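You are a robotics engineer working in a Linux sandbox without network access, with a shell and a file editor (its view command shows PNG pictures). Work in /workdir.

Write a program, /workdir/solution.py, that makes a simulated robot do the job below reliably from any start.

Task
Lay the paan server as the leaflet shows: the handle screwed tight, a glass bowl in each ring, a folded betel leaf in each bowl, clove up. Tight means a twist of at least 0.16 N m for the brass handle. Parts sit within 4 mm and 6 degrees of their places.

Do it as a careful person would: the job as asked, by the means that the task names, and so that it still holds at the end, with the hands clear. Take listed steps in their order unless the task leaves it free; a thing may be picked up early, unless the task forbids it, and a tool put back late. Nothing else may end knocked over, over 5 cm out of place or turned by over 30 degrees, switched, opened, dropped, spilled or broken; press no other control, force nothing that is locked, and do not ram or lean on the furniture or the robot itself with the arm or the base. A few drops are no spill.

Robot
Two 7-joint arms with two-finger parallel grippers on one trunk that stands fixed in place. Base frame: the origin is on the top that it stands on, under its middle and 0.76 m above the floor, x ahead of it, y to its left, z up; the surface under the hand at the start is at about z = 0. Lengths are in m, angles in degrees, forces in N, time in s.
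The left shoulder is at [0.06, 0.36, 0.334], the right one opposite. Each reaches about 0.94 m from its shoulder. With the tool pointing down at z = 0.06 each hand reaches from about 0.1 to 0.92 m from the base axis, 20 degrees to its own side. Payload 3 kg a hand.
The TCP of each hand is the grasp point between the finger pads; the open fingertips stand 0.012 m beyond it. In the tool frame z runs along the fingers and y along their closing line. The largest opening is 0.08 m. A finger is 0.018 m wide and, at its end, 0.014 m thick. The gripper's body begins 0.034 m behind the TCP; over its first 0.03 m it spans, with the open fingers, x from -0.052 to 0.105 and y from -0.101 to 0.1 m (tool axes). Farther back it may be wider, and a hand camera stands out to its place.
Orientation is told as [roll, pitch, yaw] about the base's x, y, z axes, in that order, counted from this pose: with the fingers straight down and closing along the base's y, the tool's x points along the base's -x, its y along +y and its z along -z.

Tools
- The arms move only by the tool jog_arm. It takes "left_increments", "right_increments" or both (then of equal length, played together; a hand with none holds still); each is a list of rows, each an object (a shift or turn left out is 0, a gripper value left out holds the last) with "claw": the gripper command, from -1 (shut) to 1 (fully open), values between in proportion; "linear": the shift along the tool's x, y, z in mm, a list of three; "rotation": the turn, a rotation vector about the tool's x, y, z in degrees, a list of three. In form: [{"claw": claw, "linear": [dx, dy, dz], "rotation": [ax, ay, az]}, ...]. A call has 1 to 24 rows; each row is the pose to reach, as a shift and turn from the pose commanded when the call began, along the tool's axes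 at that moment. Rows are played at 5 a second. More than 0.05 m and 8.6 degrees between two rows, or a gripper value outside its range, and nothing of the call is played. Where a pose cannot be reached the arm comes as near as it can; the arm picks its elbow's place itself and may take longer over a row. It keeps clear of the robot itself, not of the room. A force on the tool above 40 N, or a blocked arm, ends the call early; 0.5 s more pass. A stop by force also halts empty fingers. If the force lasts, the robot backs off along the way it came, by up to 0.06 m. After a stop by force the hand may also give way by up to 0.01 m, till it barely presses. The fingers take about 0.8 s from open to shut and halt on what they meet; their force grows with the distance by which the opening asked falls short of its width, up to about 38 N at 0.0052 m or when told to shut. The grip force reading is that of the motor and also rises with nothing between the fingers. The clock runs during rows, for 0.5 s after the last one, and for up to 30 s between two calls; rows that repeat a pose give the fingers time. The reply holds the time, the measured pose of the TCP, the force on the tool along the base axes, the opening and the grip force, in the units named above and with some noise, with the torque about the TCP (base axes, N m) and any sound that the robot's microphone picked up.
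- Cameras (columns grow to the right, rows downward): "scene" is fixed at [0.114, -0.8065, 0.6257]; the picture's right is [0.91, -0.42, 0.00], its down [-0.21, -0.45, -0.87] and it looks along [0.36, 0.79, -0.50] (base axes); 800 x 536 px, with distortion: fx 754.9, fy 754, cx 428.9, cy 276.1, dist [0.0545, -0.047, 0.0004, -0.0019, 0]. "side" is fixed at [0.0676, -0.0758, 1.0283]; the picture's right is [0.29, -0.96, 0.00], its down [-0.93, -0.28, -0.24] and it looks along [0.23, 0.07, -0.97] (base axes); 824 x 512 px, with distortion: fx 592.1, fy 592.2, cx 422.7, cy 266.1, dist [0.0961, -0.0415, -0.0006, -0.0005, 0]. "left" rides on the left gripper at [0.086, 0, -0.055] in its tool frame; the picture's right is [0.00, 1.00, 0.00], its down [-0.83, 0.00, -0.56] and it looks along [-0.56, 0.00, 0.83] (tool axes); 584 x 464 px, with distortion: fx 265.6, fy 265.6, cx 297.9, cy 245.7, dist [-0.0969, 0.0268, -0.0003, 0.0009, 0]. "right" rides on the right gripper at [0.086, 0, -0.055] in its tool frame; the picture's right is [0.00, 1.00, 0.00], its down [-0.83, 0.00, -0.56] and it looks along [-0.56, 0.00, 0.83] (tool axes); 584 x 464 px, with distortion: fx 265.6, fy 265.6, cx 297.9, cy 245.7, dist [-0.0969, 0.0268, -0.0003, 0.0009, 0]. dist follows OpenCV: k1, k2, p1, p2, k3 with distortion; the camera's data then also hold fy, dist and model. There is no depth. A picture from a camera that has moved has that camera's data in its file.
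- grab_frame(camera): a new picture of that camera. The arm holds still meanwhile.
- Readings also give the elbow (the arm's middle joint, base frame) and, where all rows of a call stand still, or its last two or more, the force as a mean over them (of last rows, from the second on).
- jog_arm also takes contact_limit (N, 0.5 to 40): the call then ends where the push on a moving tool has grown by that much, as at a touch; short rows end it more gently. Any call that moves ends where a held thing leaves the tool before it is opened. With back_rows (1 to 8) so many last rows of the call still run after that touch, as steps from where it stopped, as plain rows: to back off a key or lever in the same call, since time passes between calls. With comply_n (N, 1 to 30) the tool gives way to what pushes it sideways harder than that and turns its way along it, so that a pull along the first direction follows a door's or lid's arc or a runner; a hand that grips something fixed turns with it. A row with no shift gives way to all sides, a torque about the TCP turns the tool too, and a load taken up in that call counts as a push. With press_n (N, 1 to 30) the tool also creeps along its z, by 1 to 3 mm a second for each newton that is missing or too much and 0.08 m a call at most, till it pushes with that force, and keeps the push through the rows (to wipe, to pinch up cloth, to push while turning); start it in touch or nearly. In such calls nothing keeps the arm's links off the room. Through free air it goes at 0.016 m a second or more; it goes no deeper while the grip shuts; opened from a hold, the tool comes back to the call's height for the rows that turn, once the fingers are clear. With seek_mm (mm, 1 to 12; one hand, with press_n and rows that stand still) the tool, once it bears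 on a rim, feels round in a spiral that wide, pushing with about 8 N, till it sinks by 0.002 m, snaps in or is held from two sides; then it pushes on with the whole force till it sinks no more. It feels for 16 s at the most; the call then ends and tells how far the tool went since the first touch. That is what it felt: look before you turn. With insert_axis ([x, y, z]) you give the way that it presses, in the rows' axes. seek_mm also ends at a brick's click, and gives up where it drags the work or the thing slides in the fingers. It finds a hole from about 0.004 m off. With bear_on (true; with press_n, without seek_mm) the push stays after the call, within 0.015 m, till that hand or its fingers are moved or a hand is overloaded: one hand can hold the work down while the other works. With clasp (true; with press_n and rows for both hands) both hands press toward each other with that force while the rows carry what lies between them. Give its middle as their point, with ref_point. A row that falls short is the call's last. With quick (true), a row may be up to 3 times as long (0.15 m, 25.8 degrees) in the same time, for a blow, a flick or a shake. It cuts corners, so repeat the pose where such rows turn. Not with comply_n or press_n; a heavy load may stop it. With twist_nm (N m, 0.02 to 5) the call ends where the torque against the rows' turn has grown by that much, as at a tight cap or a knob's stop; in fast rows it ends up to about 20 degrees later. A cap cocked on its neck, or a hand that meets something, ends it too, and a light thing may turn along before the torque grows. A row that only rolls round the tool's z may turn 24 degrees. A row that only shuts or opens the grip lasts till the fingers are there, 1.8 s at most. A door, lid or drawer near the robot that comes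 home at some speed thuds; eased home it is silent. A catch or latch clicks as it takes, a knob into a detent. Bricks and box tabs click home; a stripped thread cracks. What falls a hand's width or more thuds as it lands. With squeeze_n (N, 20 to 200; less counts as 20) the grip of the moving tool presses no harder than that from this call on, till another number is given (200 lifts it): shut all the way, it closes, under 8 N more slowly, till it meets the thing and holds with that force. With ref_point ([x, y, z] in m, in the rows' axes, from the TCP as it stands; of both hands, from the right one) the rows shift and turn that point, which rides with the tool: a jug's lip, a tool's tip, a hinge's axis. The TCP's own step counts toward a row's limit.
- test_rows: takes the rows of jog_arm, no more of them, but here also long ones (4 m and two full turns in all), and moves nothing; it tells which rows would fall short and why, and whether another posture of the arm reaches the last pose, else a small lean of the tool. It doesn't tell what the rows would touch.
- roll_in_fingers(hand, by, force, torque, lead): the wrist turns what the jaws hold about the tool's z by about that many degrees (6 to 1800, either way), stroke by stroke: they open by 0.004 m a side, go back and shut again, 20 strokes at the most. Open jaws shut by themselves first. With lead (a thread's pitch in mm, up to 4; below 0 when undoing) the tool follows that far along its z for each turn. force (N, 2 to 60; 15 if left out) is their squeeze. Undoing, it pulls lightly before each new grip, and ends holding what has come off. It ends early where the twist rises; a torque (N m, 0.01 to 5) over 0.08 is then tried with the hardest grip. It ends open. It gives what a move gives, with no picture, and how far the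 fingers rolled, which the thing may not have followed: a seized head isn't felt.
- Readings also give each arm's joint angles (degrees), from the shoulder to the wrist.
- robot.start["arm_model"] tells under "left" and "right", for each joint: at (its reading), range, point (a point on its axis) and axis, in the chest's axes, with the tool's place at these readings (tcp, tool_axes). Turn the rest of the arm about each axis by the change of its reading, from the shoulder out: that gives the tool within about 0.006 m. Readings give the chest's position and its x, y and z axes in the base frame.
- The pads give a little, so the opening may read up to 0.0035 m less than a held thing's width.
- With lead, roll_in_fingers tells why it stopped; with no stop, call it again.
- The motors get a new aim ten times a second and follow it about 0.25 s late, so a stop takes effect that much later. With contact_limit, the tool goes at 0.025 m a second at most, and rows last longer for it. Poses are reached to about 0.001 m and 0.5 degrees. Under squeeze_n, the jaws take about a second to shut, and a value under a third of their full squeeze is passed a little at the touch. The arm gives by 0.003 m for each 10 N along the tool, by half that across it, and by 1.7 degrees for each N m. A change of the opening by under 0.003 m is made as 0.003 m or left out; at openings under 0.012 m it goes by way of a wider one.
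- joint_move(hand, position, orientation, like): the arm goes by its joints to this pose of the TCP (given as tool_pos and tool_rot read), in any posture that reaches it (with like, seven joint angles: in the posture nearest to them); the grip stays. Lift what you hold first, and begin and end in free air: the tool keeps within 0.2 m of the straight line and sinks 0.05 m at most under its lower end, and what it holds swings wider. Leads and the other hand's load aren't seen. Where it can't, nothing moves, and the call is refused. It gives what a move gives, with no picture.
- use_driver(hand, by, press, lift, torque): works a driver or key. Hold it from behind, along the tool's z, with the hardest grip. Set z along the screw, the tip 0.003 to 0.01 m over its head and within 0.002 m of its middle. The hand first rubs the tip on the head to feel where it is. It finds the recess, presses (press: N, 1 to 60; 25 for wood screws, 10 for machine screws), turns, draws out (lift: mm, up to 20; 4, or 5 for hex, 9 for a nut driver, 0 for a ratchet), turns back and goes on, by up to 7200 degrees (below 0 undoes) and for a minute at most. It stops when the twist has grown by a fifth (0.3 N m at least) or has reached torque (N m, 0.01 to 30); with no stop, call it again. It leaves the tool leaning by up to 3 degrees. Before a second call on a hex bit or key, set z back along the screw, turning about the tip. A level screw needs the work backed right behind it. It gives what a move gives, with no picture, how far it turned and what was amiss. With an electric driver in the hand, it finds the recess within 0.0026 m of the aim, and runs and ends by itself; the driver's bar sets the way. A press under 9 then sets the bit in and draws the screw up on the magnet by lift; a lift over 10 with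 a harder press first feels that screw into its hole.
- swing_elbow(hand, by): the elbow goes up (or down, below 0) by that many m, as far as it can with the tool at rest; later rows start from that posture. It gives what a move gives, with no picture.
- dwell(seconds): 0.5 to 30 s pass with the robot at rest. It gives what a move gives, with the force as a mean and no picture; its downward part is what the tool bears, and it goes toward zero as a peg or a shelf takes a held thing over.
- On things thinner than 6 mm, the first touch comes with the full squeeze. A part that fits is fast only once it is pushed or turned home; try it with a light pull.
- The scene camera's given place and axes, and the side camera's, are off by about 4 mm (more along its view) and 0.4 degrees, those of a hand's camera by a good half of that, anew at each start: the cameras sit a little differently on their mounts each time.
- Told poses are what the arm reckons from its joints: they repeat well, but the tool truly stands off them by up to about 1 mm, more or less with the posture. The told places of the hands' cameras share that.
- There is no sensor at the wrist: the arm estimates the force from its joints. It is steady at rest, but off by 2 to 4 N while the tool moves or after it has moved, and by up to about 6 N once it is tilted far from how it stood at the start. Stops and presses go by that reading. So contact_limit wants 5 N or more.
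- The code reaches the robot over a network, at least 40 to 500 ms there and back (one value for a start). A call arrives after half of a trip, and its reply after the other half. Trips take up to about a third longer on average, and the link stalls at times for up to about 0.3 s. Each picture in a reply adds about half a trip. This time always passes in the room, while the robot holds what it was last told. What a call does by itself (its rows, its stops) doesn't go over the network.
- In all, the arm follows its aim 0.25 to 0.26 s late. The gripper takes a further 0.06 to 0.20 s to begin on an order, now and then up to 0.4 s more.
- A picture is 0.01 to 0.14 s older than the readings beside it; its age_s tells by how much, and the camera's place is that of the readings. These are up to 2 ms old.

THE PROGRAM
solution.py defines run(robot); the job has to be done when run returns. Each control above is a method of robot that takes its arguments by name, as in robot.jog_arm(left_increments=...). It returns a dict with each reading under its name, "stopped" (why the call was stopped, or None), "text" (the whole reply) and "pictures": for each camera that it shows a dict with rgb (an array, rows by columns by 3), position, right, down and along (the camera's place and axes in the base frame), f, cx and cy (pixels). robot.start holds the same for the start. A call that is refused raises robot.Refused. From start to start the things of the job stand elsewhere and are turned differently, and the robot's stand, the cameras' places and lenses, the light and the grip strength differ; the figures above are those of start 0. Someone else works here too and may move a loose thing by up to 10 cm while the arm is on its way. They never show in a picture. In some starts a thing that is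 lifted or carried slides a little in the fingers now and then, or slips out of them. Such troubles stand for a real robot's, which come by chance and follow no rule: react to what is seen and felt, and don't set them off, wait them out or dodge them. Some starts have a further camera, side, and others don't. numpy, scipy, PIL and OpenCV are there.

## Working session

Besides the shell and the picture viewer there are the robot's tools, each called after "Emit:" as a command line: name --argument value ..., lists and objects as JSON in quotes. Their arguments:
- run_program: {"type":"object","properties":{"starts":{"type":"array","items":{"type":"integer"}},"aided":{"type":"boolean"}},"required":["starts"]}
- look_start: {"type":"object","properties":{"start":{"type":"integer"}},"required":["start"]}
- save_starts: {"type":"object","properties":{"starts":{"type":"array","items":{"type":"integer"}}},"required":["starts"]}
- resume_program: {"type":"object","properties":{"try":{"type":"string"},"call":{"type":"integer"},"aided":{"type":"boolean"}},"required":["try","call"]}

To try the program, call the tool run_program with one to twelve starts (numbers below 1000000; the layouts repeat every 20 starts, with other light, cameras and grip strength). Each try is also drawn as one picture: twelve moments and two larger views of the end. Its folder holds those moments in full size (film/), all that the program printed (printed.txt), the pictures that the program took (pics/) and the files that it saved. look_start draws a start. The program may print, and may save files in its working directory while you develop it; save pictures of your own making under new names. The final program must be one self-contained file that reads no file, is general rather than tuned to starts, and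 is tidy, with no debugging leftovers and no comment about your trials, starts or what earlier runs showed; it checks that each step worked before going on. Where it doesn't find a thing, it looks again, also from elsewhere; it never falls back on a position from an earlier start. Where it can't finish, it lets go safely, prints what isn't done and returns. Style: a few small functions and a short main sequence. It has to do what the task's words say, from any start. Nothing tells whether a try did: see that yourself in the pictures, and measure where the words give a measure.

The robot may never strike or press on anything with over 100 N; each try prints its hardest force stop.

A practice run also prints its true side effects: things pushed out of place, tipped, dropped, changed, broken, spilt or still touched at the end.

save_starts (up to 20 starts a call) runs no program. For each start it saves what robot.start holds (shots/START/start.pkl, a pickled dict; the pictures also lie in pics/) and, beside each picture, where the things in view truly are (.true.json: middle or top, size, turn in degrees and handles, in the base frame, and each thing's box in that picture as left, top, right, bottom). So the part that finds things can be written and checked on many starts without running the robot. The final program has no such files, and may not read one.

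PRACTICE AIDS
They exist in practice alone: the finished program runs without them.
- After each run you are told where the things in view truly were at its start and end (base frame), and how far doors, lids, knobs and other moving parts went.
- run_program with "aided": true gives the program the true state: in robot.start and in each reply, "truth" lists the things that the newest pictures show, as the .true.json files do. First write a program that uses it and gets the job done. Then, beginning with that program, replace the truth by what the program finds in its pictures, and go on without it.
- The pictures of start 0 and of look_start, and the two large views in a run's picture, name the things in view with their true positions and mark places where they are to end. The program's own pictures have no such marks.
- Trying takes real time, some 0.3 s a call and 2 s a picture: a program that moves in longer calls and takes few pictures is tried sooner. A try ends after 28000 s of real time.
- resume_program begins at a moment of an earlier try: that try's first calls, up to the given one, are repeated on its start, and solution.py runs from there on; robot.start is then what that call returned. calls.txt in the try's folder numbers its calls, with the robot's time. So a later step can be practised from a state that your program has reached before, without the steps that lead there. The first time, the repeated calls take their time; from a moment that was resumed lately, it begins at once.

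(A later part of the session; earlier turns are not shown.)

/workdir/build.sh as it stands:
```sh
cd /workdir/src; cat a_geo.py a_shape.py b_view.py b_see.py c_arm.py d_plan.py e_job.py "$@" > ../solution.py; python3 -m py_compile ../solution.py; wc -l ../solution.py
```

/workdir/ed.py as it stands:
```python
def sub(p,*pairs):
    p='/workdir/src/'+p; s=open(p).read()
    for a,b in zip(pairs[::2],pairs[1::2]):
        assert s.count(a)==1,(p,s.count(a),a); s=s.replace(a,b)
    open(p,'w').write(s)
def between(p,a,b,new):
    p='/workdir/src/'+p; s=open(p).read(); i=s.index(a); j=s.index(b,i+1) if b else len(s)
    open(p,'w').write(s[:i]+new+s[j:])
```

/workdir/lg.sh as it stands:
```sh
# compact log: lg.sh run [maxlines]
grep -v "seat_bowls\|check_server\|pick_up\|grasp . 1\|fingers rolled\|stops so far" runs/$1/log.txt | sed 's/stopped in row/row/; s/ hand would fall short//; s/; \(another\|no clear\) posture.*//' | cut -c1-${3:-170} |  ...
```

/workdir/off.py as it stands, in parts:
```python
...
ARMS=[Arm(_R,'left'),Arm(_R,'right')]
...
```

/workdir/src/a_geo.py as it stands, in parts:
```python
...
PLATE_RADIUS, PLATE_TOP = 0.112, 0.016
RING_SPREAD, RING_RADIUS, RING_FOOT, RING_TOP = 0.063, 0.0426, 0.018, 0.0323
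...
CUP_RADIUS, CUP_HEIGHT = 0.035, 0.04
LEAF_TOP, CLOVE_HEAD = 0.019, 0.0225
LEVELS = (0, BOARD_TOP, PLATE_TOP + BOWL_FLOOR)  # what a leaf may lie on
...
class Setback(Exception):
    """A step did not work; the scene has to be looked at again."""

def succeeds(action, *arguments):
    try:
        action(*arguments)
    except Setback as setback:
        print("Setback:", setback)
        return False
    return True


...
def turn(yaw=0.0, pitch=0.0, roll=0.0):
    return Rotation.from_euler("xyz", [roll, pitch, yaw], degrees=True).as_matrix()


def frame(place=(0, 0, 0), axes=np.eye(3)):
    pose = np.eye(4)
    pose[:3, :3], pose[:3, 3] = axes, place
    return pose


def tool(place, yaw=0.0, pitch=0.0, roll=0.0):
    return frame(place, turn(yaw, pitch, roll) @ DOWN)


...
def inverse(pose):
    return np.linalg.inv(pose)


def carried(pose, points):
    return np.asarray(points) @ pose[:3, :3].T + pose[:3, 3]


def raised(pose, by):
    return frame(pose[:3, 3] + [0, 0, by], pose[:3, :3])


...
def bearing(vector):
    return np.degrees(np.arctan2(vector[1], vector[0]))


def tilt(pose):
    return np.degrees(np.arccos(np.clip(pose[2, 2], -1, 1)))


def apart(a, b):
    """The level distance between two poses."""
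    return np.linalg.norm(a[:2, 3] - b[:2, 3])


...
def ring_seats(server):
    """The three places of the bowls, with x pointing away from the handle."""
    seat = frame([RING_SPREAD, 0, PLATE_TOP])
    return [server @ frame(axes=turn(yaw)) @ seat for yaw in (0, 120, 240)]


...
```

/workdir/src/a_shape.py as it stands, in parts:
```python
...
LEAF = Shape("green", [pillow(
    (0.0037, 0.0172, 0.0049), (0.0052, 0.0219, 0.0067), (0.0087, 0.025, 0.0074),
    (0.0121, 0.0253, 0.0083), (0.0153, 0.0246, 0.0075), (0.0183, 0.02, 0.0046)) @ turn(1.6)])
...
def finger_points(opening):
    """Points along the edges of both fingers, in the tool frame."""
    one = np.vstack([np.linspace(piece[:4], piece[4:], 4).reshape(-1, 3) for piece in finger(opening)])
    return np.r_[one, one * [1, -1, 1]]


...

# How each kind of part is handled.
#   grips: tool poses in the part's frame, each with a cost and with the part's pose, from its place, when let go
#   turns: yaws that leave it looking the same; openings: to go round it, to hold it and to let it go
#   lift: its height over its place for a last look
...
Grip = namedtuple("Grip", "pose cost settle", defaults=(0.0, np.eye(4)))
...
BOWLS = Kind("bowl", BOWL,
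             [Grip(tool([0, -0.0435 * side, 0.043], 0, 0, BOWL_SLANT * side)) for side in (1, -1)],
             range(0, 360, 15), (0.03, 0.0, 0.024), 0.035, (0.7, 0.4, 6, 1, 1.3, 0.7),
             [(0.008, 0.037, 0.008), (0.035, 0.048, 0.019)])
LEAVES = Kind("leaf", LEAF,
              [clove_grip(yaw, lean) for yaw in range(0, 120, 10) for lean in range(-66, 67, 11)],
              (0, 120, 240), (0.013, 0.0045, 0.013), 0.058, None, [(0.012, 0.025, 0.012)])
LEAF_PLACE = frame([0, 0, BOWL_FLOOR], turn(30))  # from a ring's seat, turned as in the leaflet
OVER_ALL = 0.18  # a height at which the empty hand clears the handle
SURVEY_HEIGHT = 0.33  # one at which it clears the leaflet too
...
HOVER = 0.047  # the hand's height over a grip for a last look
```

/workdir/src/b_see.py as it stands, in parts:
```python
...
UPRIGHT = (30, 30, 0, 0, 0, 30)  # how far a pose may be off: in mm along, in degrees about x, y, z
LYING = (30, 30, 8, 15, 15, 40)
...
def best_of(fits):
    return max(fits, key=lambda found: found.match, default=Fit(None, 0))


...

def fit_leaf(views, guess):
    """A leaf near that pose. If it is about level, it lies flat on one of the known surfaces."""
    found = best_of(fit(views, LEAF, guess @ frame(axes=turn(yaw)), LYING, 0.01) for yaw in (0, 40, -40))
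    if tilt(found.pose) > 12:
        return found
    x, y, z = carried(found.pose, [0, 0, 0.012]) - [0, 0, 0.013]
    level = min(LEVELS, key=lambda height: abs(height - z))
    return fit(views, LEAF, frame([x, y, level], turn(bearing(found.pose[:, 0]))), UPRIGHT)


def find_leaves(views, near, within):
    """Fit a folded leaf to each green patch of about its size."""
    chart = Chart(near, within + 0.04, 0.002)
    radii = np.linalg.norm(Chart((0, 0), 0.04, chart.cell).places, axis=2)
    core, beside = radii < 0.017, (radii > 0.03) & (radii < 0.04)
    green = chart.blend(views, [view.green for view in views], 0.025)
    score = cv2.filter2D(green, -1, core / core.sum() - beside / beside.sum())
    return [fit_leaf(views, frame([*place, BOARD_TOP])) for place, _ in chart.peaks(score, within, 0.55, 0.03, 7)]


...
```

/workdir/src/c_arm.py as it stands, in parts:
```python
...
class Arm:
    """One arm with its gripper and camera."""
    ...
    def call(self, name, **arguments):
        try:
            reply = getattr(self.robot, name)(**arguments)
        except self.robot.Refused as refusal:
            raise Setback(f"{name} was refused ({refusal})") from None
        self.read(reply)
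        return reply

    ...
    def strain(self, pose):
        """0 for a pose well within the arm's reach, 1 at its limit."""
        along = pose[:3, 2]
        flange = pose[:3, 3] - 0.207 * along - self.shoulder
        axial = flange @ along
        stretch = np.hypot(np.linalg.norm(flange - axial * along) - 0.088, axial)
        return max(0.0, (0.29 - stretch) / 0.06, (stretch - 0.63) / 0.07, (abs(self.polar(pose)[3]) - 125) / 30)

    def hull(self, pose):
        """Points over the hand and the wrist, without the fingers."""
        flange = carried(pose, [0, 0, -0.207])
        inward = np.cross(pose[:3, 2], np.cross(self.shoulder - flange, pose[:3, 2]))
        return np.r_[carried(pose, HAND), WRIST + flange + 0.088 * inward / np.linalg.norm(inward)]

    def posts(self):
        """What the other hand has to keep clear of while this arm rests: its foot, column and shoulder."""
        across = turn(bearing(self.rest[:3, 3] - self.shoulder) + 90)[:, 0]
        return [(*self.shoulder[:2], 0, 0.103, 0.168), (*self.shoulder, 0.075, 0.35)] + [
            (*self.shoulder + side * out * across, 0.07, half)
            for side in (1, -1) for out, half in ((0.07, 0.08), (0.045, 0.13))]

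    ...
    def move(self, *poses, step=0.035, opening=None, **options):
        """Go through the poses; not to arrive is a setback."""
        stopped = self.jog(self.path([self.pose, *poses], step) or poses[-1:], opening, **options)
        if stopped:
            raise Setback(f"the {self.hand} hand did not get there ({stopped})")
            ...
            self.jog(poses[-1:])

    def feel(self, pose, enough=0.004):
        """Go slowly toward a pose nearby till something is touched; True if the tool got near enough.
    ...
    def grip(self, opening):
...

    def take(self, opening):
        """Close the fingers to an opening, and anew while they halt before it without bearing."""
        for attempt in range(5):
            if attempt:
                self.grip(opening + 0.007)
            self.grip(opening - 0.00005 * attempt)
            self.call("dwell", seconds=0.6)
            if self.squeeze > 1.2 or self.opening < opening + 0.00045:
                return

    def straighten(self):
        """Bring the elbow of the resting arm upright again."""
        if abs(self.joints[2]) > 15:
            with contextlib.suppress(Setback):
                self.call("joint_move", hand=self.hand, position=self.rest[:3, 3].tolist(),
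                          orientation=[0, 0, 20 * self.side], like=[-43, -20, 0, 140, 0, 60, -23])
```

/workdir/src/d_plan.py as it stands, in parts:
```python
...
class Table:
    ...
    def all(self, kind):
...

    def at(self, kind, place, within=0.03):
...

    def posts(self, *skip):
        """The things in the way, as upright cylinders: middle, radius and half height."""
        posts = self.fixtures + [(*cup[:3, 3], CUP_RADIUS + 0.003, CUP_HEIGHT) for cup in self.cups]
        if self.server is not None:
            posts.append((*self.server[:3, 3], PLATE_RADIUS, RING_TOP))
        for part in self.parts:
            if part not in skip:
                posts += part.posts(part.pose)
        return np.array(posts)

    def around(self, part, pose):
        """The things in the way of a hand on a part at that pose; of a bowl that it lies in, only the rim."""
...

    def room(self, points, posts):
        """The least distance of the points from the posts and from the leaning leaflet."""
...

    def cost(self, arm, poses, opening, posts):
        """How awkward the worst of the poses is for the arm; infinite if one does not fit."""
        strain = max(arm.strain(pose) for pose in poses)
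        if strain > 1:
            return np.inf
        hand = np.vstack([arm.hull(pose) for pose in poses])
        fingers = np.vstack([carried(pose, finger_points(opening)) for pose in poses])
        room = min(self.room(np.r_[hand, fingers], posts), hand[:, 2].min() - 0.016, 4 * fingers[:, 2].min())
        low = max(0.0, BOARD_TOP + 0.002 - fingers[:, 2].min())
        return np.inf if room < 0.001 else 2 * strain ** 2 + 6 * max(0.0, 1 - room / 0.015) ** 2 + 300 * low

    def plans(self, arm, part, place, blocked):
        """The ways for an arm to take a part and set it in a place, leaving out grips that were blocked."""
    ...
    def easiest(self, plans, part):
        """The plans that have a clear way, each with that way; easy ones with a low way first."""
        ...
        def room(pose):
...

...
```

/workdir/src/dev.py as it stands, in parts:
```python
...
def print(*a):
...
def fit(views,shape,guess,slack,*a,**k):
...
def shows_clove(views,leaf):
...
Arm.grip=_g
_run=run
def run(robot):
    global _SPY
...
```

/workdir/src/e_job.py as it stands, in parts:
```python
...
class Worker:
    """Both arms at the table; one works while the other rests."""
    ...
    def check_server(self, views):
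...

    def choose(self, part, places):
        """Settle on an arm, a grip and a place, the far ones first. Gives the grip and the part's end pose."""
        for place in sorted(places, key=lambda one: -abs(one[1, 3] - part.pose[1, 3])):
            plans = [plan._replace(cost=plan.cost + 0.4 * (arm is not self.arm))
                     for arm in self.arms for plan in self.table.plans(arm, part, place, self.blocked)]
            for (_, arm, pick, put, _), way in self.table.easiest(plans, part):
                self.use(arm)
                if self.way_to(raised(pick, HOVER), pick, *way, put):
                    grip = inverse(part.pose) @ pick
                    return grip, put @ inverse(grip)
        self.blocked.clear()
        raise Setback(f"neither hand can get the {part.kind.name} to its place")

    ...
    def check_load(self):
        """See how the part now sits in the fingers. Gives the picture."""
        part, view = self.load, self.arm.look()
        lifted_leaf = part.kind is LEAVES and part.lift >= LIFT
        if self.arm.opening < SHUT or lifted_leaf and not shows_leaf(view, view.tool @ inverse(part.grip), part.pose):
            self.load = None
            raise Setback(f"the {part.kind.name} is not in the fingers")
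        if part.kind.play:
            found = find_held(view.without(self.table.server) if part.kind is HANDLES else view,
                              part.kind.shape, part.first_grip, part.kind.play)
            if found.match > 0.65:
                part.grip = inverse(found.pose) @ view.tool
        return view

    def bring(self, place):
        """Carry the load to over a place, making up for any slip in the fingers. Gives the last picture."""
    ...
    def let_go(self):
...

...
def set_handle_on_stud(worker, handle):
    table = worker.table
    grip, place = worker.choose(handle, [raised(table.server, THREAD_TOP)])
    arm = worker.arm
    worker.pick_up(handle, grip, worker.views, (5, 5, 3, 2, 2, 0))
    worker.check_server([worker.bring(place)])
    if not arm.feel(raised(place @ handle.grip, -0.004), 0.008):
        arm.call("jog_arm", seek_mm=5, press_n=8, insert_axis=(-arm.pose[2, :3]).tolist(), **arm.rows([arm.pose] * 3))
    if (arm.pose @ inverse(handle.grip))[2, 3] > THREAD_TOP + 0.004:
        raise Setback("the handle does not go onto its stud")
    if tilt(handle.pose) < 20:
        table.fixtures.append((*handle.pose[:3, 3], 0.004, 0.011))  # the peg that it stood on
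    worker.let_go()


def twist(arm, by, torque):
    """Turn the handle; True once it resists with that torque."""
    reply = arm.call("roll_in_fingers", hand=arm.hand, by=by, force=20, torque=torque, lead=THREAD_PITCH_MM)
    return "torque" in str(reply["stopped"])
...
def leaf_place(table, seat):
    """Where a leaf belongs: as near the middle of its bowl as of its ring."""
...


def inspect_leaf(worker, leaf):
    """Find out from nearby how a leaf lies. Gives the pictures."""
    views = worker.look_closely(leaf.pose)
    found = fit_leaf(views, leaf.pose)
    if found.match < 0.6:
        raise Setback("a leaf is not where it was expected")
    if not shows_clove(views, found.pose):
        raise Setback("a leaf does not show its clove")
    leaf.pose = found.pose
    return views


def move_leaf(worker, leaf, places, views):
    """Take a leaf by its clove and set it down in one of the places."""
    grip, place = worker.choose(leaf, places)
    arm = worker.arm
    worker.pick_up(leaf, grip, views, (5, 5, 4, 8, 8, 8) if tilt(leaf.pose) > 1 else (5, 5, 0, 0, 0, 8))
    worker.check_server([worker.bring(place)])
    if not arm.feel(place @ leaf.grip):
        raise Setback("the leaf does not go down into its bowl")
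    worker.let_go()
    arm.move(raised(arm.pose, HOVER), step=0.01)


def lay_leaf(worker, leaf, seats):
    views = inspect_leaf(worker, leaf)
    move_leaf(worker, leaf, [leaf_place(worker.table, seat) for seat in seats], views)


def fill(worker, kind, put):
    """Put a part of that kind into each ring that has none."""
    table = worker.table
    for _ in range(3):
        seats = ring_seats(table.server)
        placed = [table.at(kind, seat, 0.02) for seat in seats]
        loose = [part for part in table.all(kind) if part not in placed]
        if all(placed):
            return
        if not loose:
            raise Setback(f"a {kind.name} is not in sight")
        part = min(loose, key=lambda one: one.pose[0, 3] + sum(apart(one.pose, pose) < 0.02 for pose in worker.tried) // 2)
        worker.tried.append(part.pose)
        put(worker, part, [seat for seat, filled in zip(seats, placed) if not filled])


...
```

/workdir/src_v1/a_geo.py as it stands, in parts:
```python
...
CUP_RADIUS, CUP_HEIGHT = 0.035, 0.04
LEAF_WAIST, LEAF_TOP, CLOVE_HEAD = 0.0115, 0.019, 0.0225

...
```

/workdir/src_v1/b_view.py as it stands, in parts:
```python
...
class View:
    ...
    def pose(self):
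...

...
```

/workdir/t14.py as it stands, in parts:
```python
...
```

```bash
cd /workdir && grep -n "LEAF_WAIST" src_v1/a_geo.py; cat > e2.py <<'E'
from ed import *
sub('a_geo.py','LEAF_TOP, CLOVE_HEAD = 0.019, 0.0225','LEAF_WAIST, LEAF_TOP, CLOVE_HEAD = 0.0115, 0.019, 0.0225')
sub('a_shape.py','''

# How each kind''','''

def side_grip(yaw, lean, back):
    """A light hold on a leaf's corner and the side across from it. The leaf is let go tilted back by so much."""
    settle = frame([0, 0, LEAF_WAIST + 0.0003 * back], turn(yaw, -back * np.sign(lean)) @ turn(-yaw))
    return Grip(tool([0.004, 0, LEAF_WAIST], yaw, lean) @ frame([0, 0, -0.0055]),
                abs(lean) / 30 + back / 15, settle @ frame([0, 0, -LEAF_WAIST]))


# How each kind''','''LEAF_PLACE =''','''AWKWARD_LEAVES = LEAVES._replace(
    grips=[side_grip(yaw, lean, back) for yaw in (90, -90) for lean in range(-150, 151, 10)
           for back in (0, 25, 45, 60, 72) if back <= abs(lean) <= back + 70],
    openings=(0.051, 0.0375, 0.051), lift=0.03)
LEAF_PLACE =''','''OVER_ALL =''','''OVERTURNED = frame([0, 0, 2 * LEAF_WAIST], turn(roll=180))
OVER_ALL =''')
between('c_arm.py','    def take(','    def straighten','''    def take(self, opening):
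        """Shut the fingers, or close them to an opening, and anew while they halt before it."""
        for attempt in range(5):
            if attempt:
                self.grip(opening + 0.007)
            self.grip(opening - 0.00005 * attempt)
            self.call("dwell", seconds=0.6)
            if not opening or self.opening < 1.1 * opening:
                return

''')
sub('d_plan.py','hand[:, 2].min() - 0.016','hand[:, 2].min() - 0.01',
'''            posts.append((*self.server[:3, 3], PLATE_RADIUS, RING_TOP))
''','''            posts.append((*self.server[:3, 3], PLATE_RADIUS, PLATE_TOP))
            posts += [(*seat[:2, 3], 0, RING_RADIUS, RING_TOP) for seat in ring_seats(self.server)]
''')
sub('e_job.py','part.kind is LEAVES and part.lift','part.kind.shape is LEAF and part.lift',
'''a grip and a place, the far ones first. Gives''','''a grip and the first place that suits. Gives''',
'''in sorted(places, key=lambda one: -abs(one[1, 3] - part.pose[1, 3])):''','in places:',
'''        put(worker, part, [seat for seat, filled in zip(seats, placed) if not filled])
''','''        empty = [seat for seat, filled in zip(seats, placed) if not filled]
        put(worker, part, sorted(empty, key=lambda seat: -abs(seat[1, 3] - part.pose[1, 3])))
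''','''into each ring that has none."""''','''into each ring that has none, the far rings first."""''',
'''    if not shows_clove(views, found.pose):
        raise Setback("a leaf does not show its clove")
    leaf.pose = found.pose
''','''    leaf.pose = found.pose if shows_clove(views, found.pose) else found.pose @ OVERTURNED
''','Take a leaf by its clove and set','Take a leaf and set','does not go down into its bowl")\n    worker.let_go()\n    arm.move(raised(arm.pose, HOVER), step=0.01)\n\n\ndef lay','does not go down into its place")\n    worker.let_go()\n    arm.move(raised(arm.pose, HOVER), step=0.01)\n\n\ndef lay',
'''        self.blocked.clear()
        raise Setback(f"neither''','''        self.blocked.clear()
        raise NoGrip(f"neither''')
sub('a_geo.py','''def succeeds''','''class NoGrip(Setback):
    """A part can't be taken as it lies."""


def succeeds''')
between('e_job.py','def lay_leaf(','def fill','''def right_leaf(worker, leaf, views):
    """Take a leaf by its sides and lay it clove up on a flat spot that another part has left."""
    table = worker.table
    spots = [pose for pose in worker.tried if tilt(pose) < 3 and table.room(pose[None, :3, 3], table.posts()) > 0.03]
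    leaf.kind, leaf.lift = AWKWARD_LEAVES, AWKWARD_LEAVES.lift
    move_leaf(worker, leaf, [frame(spot[:3, 3], turn(yaw)) for spot in sorted(spots, key=lambda one: apart(one, leaf.pose))
                             for yaw in (0, 60)], views)
    leaf.kind, leaf.lift = LEAVES, LEAVES.lift


def lay_leaf(worker, leaf, seats):
    """Carry a leaf by its clove into an empty bowl; one whose clove is out of reach is righted first."""
    for _ in range(4):
        views = inspect_leaf(worker, leaf)
        try:
            return move_leaf(worker, leaf, [leaf_place(worker.table, seat) for seat in seats], views)
        except NoGrip:
            right_leaf(worker, leaf, views)
    raise Setback("a leaf does not come to lie clove up")


''')
sub('e_job.py','''    worker.let_go()
    arm.move(raised(arm.pose, HOVER), step=0.01)


def right''','''    worker.let_go()
    leaf.pose = flat_leaf(leaf.pose)
    arm.move(raised(arm.pose, HOVER), step=0.01)


def right''','''    worker.check_server([worker.bring(place)])
    if not arm.feel(place @ leaf.grip):''','''    view = worker.bring(place)
    if worker.table.at(BOWLS, place):
        worker.check_server([view])
    if not arm.feel(place @ leaf.grip):''')
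between('b_see.py','def fit_leaf','def find_leaves','''def flat_leaf(pose):
    """The pose of a leaf that has settled from this one onto the nearest surface."""
    x, y, z = carried(pose, [0, 0, 0.012]) - [0, 0, 0.013]
    return frame([x, y, min(LEVELS, key=lambda height: abs(height - z))], turn(bearing(pose[:, 0])))


def fit_leaf(views, guess):
    """A leaf near that pose, taken to be the right way up. If it is about level, it lies flat."""
    guess = guess @ OVERTURNED if tilt(guess) > 90 else guess
    found = best_of(fit(views, LEAF, guess @ frame(axes=turn(yaw)), LYING, 0.01) for yaw in (0, 40, -40))
    return found if tilt(found.pose) > 12 else fit(views, LEAF, flat_leaf(found.pose), UPRIGHT)


''')
sub('e_job.py','''    found = fit_leaf(views, leaf.pose)
    if found.match < 0.6:
''','''    found = fit_leaf(views, leaf.pose)
    if found.match < 0.8:
        found = best_of([found, *find_leaves(views, leaf.pose[:2, 3], 0.04)])
    if found.match < 0.6:
''')
sub('dev.py','_run=run\n','''_take=Arm.call
def _t(s,name,**k):
    r=_take(s,name,**k)
    if name=='dwell' and s.squeeze<15: print(' dwelt',_SPY.n,s.opening,s.squeeze)
    return r
Arm.call=_t
_run=run
''')
E
python3 e2.py && sh build.sh dev.py && cat > t19.py <<'E'
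from off import *
run=sys.argv[1];n=int(sys.argv[2]);T=table(run,n);import time
V=[v['call'] for v in views(run) if v['call']<=n][-2:];W=[at(run,c) for c in V]
leaf=[p for p in T.all(LEAVES) if not T.at(BOWLS,p.pose)][0]
P0=fit_leaf(W,leaf.pose).pose
leaf.pose=P0 if shows_clove(W,P0) else P0@OVERTURNED; print(tilt(leaf.pose),leaf.pose[:3,2],len(AWKWARD_LEAVES.grips))
leaf.kind=AWKWARD_LEAVES;leaf.lift=.03
for arm in ARMS:
  for yaw in (0,60):
    t=time.time();pl=T.plans(arm,leaf,frame(eval(sys.argv[3]),turn(yaw)),[]);e=list(T.easiest(pl,leaf))
    print(len(pl),len(e),[(round(float(p.cost),1),round(180-tilt(p.pick)),round(180-tilt(p.put)),round(tilt(p.put@inverse(p.grip)))) for p,_ in e[:5]],round(time.time()-t))
E
python3 t19.py runs/023_start52 294 "[.35,-.137,.008]";python3 t19.py runs/023_start46 321 "[.27,-.2,.008]"
```

```text
28:LEAF_WAIST, LEAF_TOP, CLOVE_HEAD = 0.0115, 0.019, 0.0225
1367 ../solution.py
140.78654891101365 [ 0.6  -0.19 -0.77] 146
0 0 [] 1
0 0 [] 1
0 0 [] 1
0 0 [] 1
33.838528371670044 [-0.17 -0.53  0.83] 146
0 0 [] 0
0 0 [] 0
0 0 [] 0
0 0 [] 0
```

```bash
cd /workdir && cat >> t19.py <<'E'
posts=T.around(leaf,leaf.pose);out=[]
for arm in ARMS:
  for yaw in (90,-90):
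    for lean in range(-180,180,10):
      g=side_grip(yaw,lean,0).pose
      for k in LEAVES.turns:
        P=leaf.pose@frame(axes=turn(k))@g
        h=arm.hull(P);f=carried(P,finger_points(0.051))
        r=[T.room(h,posts),T.room(f,posts),4*f[:,2].min(),h[:,2].min()-.01]
        if arm.strain(P)<1: out.append((round(min(r),4),np.round(np.array(r)*1000).tolist(),arm.hand,yaw,lean,k,np.round(P[:3,2],2).tolist()))
for o in sorted(out)[::-1][:12]: print(*o)
E
python3 t19.py runs/023_start52 294 "[.35,-.137,.008]";python3 t19.py runs/023_start46 321 "[.27,-.2,.008]"
```

```text
140.78654891101365 [ 0.6  -0.19 -0.77] 146
0 0 [] 1
0 0 [] 1
0 0 [] 1
0 0 [] 1
-0.0023 [8.0, -2.0, 40.0, 25.0] right 90 -130 120 [-0.03, 0.34, -0.94]
-0.0023 [8.0, -2.0, 40.0, 25.0] right -90 130 120 [-0.03, 0.34, -0.94]
-0.0023 [8.0, -2.0, 40.0, 25.0] left 90 -130 120 [-0.03, 0.34, -0.94]
-0.0023 [8.0, -2.0, 40.0, 25.0] left -90 130 120 [-0.03, 0.34, -0.94]
-0.0034 [10.0, -3.0, 36.0, 20.0] right 90 -120 120 [-0.18, 0.43, -0.89]
-0.0034 [10.0, -3.0, 36.0, 20.0] left 90 -120 120 [-0.18, 0.43, -0.89]
-0.0034 [10.0, -3.0, 36.0, 19.0] right -90 120 120 [-0.18, 0.43, -0.89]
-0.0034 [10.0, -3.0, 36.0, 19.0] left -90 120 120 [-0.18, 0.43, -0.89]
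-0.0036 [0.0, -4.0, 45.0, 29.0] right 90 -140 120 [0.11, 0.24, -0.96]
-0.0036 [0.0, -4.0, 45.0, 29.0] right -90 140 120 [0.11, 0.24, -0.96]
-0.0036 [0.0, -4.0, 45.0, 29.0] left 90 -140 120 [0.11, 0.24, -0.96]
-0.0036 [0.0, -4.0, 45.0, 29.0] left -90 140 120 [0.11, 0.24, -0.96]
33.838528371670044 [-0.17 -0.53  0.83] 146
0 0 [] 0
0 0 [] 0
0 0 [] 0
0 0 [] 0
-0.013 [-6.0, 29.0, -13.0, 15.0] left -90 -40 0 [-0.28, 0.03, -0.96]
-0.0179 [5.0, 28.0, -18.0, 10.0] left -90 -50 0 [-0.38, -0.11, -0.92]
-0.0217 [15.0, 28.0, -22.0, -6.0] left -90 -60 0 [-0.46, -0.24, -0.85]
-0.0243 [-12.0, 28.0, -24.0, -2.0] right 90 70 0 [-0.54, -0.37, -0.76]
-0.0244 [-24.0, 25.0, -9.0, 18.0] left -90 -30 0 [-0.17, 0.17, -0.97]
-0.0255 [13.0, 28.0, -24.0, -26.0] right -90 -70 0 [-0.54, -0.37, -0.76]
-0.0255 [13.0, 28.0, -24.0, -26.0] left -90 -70 0 [-0.54, -0.37, -0.76]
-0.0257 [12.0, 28.0, -26.0, -17.0] right 90 90 0 [-0.63, -0.59, -0.5]
-0.0257 [7.0, 28.0, -26.0, -10.0] right 90 80 0 [-0.59, -0.49, -0.64]
-0.0282 [-28.0, -11.0, -28.0, 4.0] left 90 -40 240 [0.35, -0.12, -0.93]
-0.0291 [-10.0, 29.0, -24.0, -29.0] right 90 100 0 [-0.65, -0.67, -0.35]
-0.0322 [-21.0, -5.0, -32.0, -1.0] left 90 -50 240 [0.37, -0.29, -0.88]
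```

```bash
cd /workdir && cat src/res.py; cat > e3.py <<'E'
from ed import *
sub('a_shape.py','def side_grip(yaw, lean, back):','def side_grip(yaw, lean, roll, back):','LEAF_WAIST], yaw, lean) @ frame([0, 0, -0.0055]),\n                abs(lean) / 30 + back / 15,',
'LEAF_WAIST], yaw, lean, roll) @ frame([0, 0, -0.007]),\n                abs(lean) / 30 + abs(roll) / 10 + back / 15,',
'''side_grip(yaw, lean, back) for yaw in (90, -90) for lean in range(-150, 151, 10)
           for back''','''side_grip(yaw, lean, roll, back) for yaw in (90, -90) for lean in range(-150, 151, 10)
           for roll in (0, -10, 10, -20, 20) for back''','(0.051, 0.0375, 0.051)','(0.049, 0.0375, 0.049)')
E
python3 e3.py; sed -i 's/side_grip(yaw,lean,0)/side_grip(yaw,lean,0,0)/; s/\[::-1\]\[:12\]/[::-1][:2]/' t19.py; python3 t19.py runs/023_start52 294 "[.35,-.137,.008]";python3 t19.py runs/023_start46 321 "[.27,-.2,.008]"; python3 t14.py runs/023_start46 150 | tail -3
```

```text
_wi=Worker.__init__
def _w(s,r): _wi(s,r); s.tight=True
Worker.__init__=_w
140.78654891101365 [ 0.6  -0.19 -0.77] 730
0 0 [] 3
0 0 [] 3
0 0 [] 4
0 0 [] 3
-0.0009 [8.0, -1.0, 46.0, 26.0] right 90 -130 120 [-0.03, 0.34, -0.94]
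-0.0009 [8.0, -1.0, 46.0, 26.0] right -90 130 120 [-0.03, 0.34, -0.94]
33.838528371670044 [-0.17 -0.53  0.83] 730
6 6 [(10.8, 19, 27, 25), (11.3, 19, 11, 45), (12.5, 19, 11, 45), (12.9, 19, 32, 25), (13.1, 19, 21, 45)] 3
5 5 [(11.3, 19, 11, 45), (13.5, 19, 11, 45), (14.4, 19, 11, 45), (15.2, 19, 21, 45), (15.2, 19, 27, 25)] 2
0 0 [] 2
0 0 [] 2
-0.0072 [-6.0, 29.0, -7.0, 16.0] left -90 -40 0 [-0.28, 0.03, -0.96]
-0.0123 [5.0, 29.0, -12.0, 11.0] left -90 -50 0 [-0.38, -0.11, -0.92]
8 [(np.float64(9.0), 66), (np.float64(9.4), 66), (np.float64(10.8), 66), (np.float64(11.2), 66), (np.float64(11.6), 66), (np.float64(11.9), 66), (np.float64(13.0), 66), (np.float64(14.1), 66)] 8
4 [(np.float64(9.0), 66), (np.float64(9.4), 66), (np.float64(10.9), 66), (np.float64(11.9), 66)] 4
9 [(np.float64(9.0), 66), (np.float64(9.3), 66), (np.float64(10.9), 66), (np.float64(11.3), 66), (np.float64(11.6), 66), (np.float64(11.8), 66), (np.float64(13.1), 66), (np.float64(13.8), 66), (np.float64(14.1), 66)] 9
```

```bash
cd /workdir && cat >> t19.py <<'E'
for roll in (0,-10,10,-20,20):
  for lean in (-150,-130,-110):
    P=leaf.pose@frame(axes=turn(120))@side_grip(90,lean,roll,0).pose;f=carried(P,finger_points(0.049))
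    r=[T.room(f,p[None]) for p in posts];i=np.argmin(r);print(roll,lean,round(r[i]*1000,1),np.round(posts[i]*1000),np.round(P[:3,1],2),round(1000*T.room(ARMS[1].hull(P),posts)))
E
python3 t19.py runs/023_start52 294 "[.35,-.137,.008]" | tail -15
```

```text
0 -150 -3.4 [320.  55.   0. 112.  16.] [0.58 0.78 0.26] -6
0 -130 -0.7 [320.  55.   0. 112.  16.] [0.58 0.78 0.26] 8
0 -110 -2.8 [320.  55.   0. 112.  16.] [0.58 0.78 0.26] 9
-10 -150 -6.0 [384.  55.  51.  48.  19.] [0.61 0.79 0.09] -5
-10 -130 -2.6 [384.  55.  51.  48.  19.] [0.56 0.82 0.09] 2
-10 -110 -0.1 [384.  55.  51.  48.  19.] [0.51 0.85 0.12] -1
10 -150 -6.5 [320.  55.   0. 112.  16.] [0.52 0.74 0.42] -10
10 -130 -6.1 [320.  55.   0. 112.  16.] [0.57 0.7  0.42] 7
10 -110 -5.8 [320.  55.   0. 112.  16.] [0.62 0.68 0.4 ] 16
-20 -150 -13.7 [384.  55.  51.  48.  19.] [ 0.63  0.78 -0.08] -12
-20 -130 -10.9 [384.  55.  51.  48.  19.] [ 0.53  0.84 -0.08] -11
-20 -110 -7.6 [384.  55.  51.  48.  19.] [ 0.43  0.9  -0.03] -10
20 -150 -9.1 [320.  55.   0. 112.  16.] [0.46 0.68 0.57] -16
20 -130 -11.3 [320.  55.   0. 112.  16.] [0.55 0.61 0.57] 2
20 -110 -8.5 [320.  55.   0. 112.  16.] [0.65 0.56 0.52] 12
```

```bash
cd /workdir && cat > e4.py <<'E'
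from ed import *
sub('a_shape.py','frame([0, 0, -0.007])','frame([0, 0, -0.008])','(0, -10, 10, -20, 20) for back','range(-18, 19, 6) for back','(0, 25, 45, 60, 72)','(0, 30, 55, 72)',
'(0.035, 0.048, 0.019)]','(0.026, 0.044, 0.01), (0.045, 0.048, 0.009)]')
E
python3 e4.py; python3 t19.py runs/023_start52 294 "[.35,-.137,.008]" | head -5
cat > src/res.py <<'E'
_wi=Worker.__init__
def _w(s,r): _wi(s,r); s.tight=True; s.tried=[frame([.35,-.137,.008]),frame([.265,-.121,.008])]
Worker.__init__=_w
E
sh build.sh dev.py res.py
```

```text
140.78654891101365 [ 0.6  -0.19 -0.77] 826
2 2 [(16.8, 25, 48, 72), (17.7, 25, 48, 72)] 4
1 1 [(17.0, 25, 48, 72)] 4
2 2 [(16.7, 25, 48, 72), (17.1, 25, 48, 72)] 5
2 2 [(15.8, 25, 48, 72), (16.2, 25, 48, 72)] 5
1370 ../solution.py
```

Emit:
resume_program --try "runs/023_start52" --call 261 --aided true

```text
start 52: the program ran to its end; ended at 819 s after 154 calls; force stops 0; side effects: none; picture: runs/024_start52/film.png
truly, at the start (base frame, m): paan server middle [0.32, 0.054, 0.016], turned -89.0 degrees; glass serving bowl middle [0.237, 0.25, 0.035], turned -90.0 degrees; folded betel leaf middle [0.181, -0.143, 0.015], turned -122.0 degrees; glass serving bowl middle [0.355, 0.25, 0.035], turned -50.0 degrees; folded betel leaf middle [0.264, -0.117, 0.02], turned 109.0 degrees; glass serving bowl middle [0.473, 0.25, 0.035], turned -10.0 degrees; folded betel leaf middle [0.347, -0.141, 0.02], turned -135.0 degrees; brass handle middle [0.47, -0.138, 0.071], turned -90.0 degrees; lid middle [0.6, -0.38, 0.093], turned -102.0 degrees; leaflet middle [0.645, 0.036, 0.133], turned -89.0 degrees; steel cup of cardamom pods middle [0.415, -0.335, 0.02], turned -90.0 degrees; steel cup of rock sugar middle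 [0.47, -0.255, 0.02], turned -90.0 degrees; honey jar middle [0.6, -0.38, 0.048], turned -102.0 degrees; steel cup of fennel seeds middle [0.38, -0.25, 0.02], turned -90.0 degrees; lid middle [0.56, -0.55, 0.059], turned -12.0 degrees; food box middle [0.56, -0.55, 0.03], turned -12.0 degrees
truly, at the end (base frame, m): paan server middle [0.32, 0.054, 0.016], turned -90.0 degrees; glass serving bowl middle [0.29, -0.002, 0.043], turned -119.0 degrees; folded betel leaf middle [0.288, 0.106, 0.033], turned -90.0 degrees; glass serving bowl middle [0.384, 0.054, 0.043], turned -63.0 degrees; folded betel leaf middle [0.286, 0.0, 0.033], turned 150.0 degrees; glass serving bowl middle [0.289, 0.109, 0.043], turned 5.0 degrees; folded betel leaf middle [0.384, 0.051, 0.033], turned -90.0 degrees; brass handle middle [0.32, 0.054, 0.082], turned -69.0 degrees; side plate middle [0.31, -0.535, 0.01], turned -90.0 degrees; napkin middle [0.31, 0.685, 0.002], its own corners [[0.233, 0.753, 0.001], [0.232, 0.747, 0.002], [0.237, 0.748, 0.003], [0.239, 0.75, 0.004]], 27% lying open; lid middle [0.56, -0.55, 0.059], turned -12.0 degrees; fresh betel leaf middle [0.399, 0.494, 0.005], its own corners [[0.341, 0.511, 0.004], [0.356, 0.452, 0.006], [0.412, 0.462, 0.005], [0.395, 0.529, 0.004]], 100% lying open; steel thali middle [0.37, 0.46, 0.012], turned -90.0 degrees; fresh betel leaf middle [0.321, 0.455, 0.005], its own corners [[0.297, 0.398, 0.004], [0.355, 0.404, 0.005], [0.325, 0.52, 0.004], [0.321, 0.52, 0.004]], 100% lying open; food box middle [0.56, -0.55, 0.03], turned -12.0 degrees; fresh betel leaf middle [0.397, 0.416, 0.005], its own corners [[0.359, 0.455, 0.005], [0.345, 0.406, 0.006], [0.402, 0.39, 0.005], [0.416, 0.437, 0.004]], 100% lying open
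The server is laid.
END calls 154 pics 33 clock 818.8 real 295
```

```bash
cd /workdir && sh lg.sh 024_start52 60 150 | grep -v "^ fit.*calib" | head -24; sh build.sh dev.py
```

```text
 survey 38 7.9s stand 0.552 cups 3 [('h', 320, 54, 20, 1), ('l', 385, 56, 22, 0), ('l', 361, -27, 21, 36), ('l', 292, 111, 22, 0), ('b', 289, 110, 16,
 clove 52 False yaw 110.9 leaf [360 -27  22] t38.8 err [-2.9  1.7  5.4] T140 y4.9
 fit 57 grasp r 3 m0.83 leaf [346 -23  40] t140.5 err [-1.8  1.1  3.7] T140 y-0.5
   stop 59 row 8 (right hand): the force on the to rows 8 from [0.3537, -0.0319, 0.0661] [-1.9, 0.6, 0.1] to [0.3546, -0.0322, 0.0371] [-2.9, 2.3, 0.0
 grip 60 r 0.0375 -> 0.0385 2.3 [ 0.3546 -0.0323  0.0371] [-16.4, -32.5, 154.5] [-3.1, 2.2, -0.6]
 dwelt 61 0.0384 2.2
 green 63 6058.0 0.83 leaf [346 -24  71] t140.4 err [-2.1 -0.5  4.4] T140 y-0.7
 green 67 6037.0 0.89 leaf [ 340 -130   68] t72.1 err [-4.3  2.9  0.7] T71 y0.9
 grip 71 r 0.049 -> 0.0493 0.0 [ 0.3447 -0.1375  0.0471] [6.2, 38.4, 150.1] [1.0, -2.5, 0.3]
 clove 81 True yaw 23.5 leaf [ 326 -125    8] t0.0 err [0.3 0.8 0.5] T0 y-0.5
 fit 86 grasp r 3 m0.99 leaf [ 326 -125    8] t0.0 err [0.1 0.6 0.5] T0 y-0.4
 grip 89 r 0.0045 -> 0.0049 2.5 [ 0.3259 -0.1247  0.0391] [0.1, -0.1, 93.5] [-0.4, -0.7, 0.0]
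 dwelt 90 0.0048 2.7
 green 92 998.0 0.81 leaf [ 325 -125   38] t0.1 err [0.2 1.2 0.6] T0 y-0.5
 green 96 2724.0 0.88 leaf [289  -1  80] t0.4 err [-0.6  0.5  0.2] T0 y0.2
 grip 100 r 0.013 -> 0.0127 0.1 [ 0.2886 -0.0015  0.0528] [-0.1, 0.0, 100.3] [-1.3, 0.5, -0.5]
 clove 109 True yaw 30.2 leaf [384  56  22] t0.0 err [0.  0.7 1.5] T0 y0.2
 clove 117 True yaw 30.4 leaf [291 112  22] t0.0 err [-0.5  0.6  1.5] T0 y0.4
 fit 122 grasp r 3 m0.97 leaf [290 111  22] t0.0 err [-0.7  0.4  1.5] T0 y0.5
 grip 125 r 0.0045 -> 0.0049 2.3 [0.2904 0.1111 0.0538] [-0.3, -0.4, 80.6] [-0.1, 0.3, -0.4]
 dwelt 126 0.0048 2.2
 grip 134 r 0.013 -> 0.0127 0.0 [0.2877 0.11   0.0532] [-0.2, 0.1, 80.1] [0.3, 0.0, -0.8]
 clove 143 True yaw 30.0 leaf [288 111  22] t0.0 err [-0.3  0.8  1.5] T0 y0.0
 clove 151 True yaw 30.2 leaf [289  -2  22] t0.0 err [-0.3  0.1  1.5] T0 y0.2
1367 ../solution.py
```

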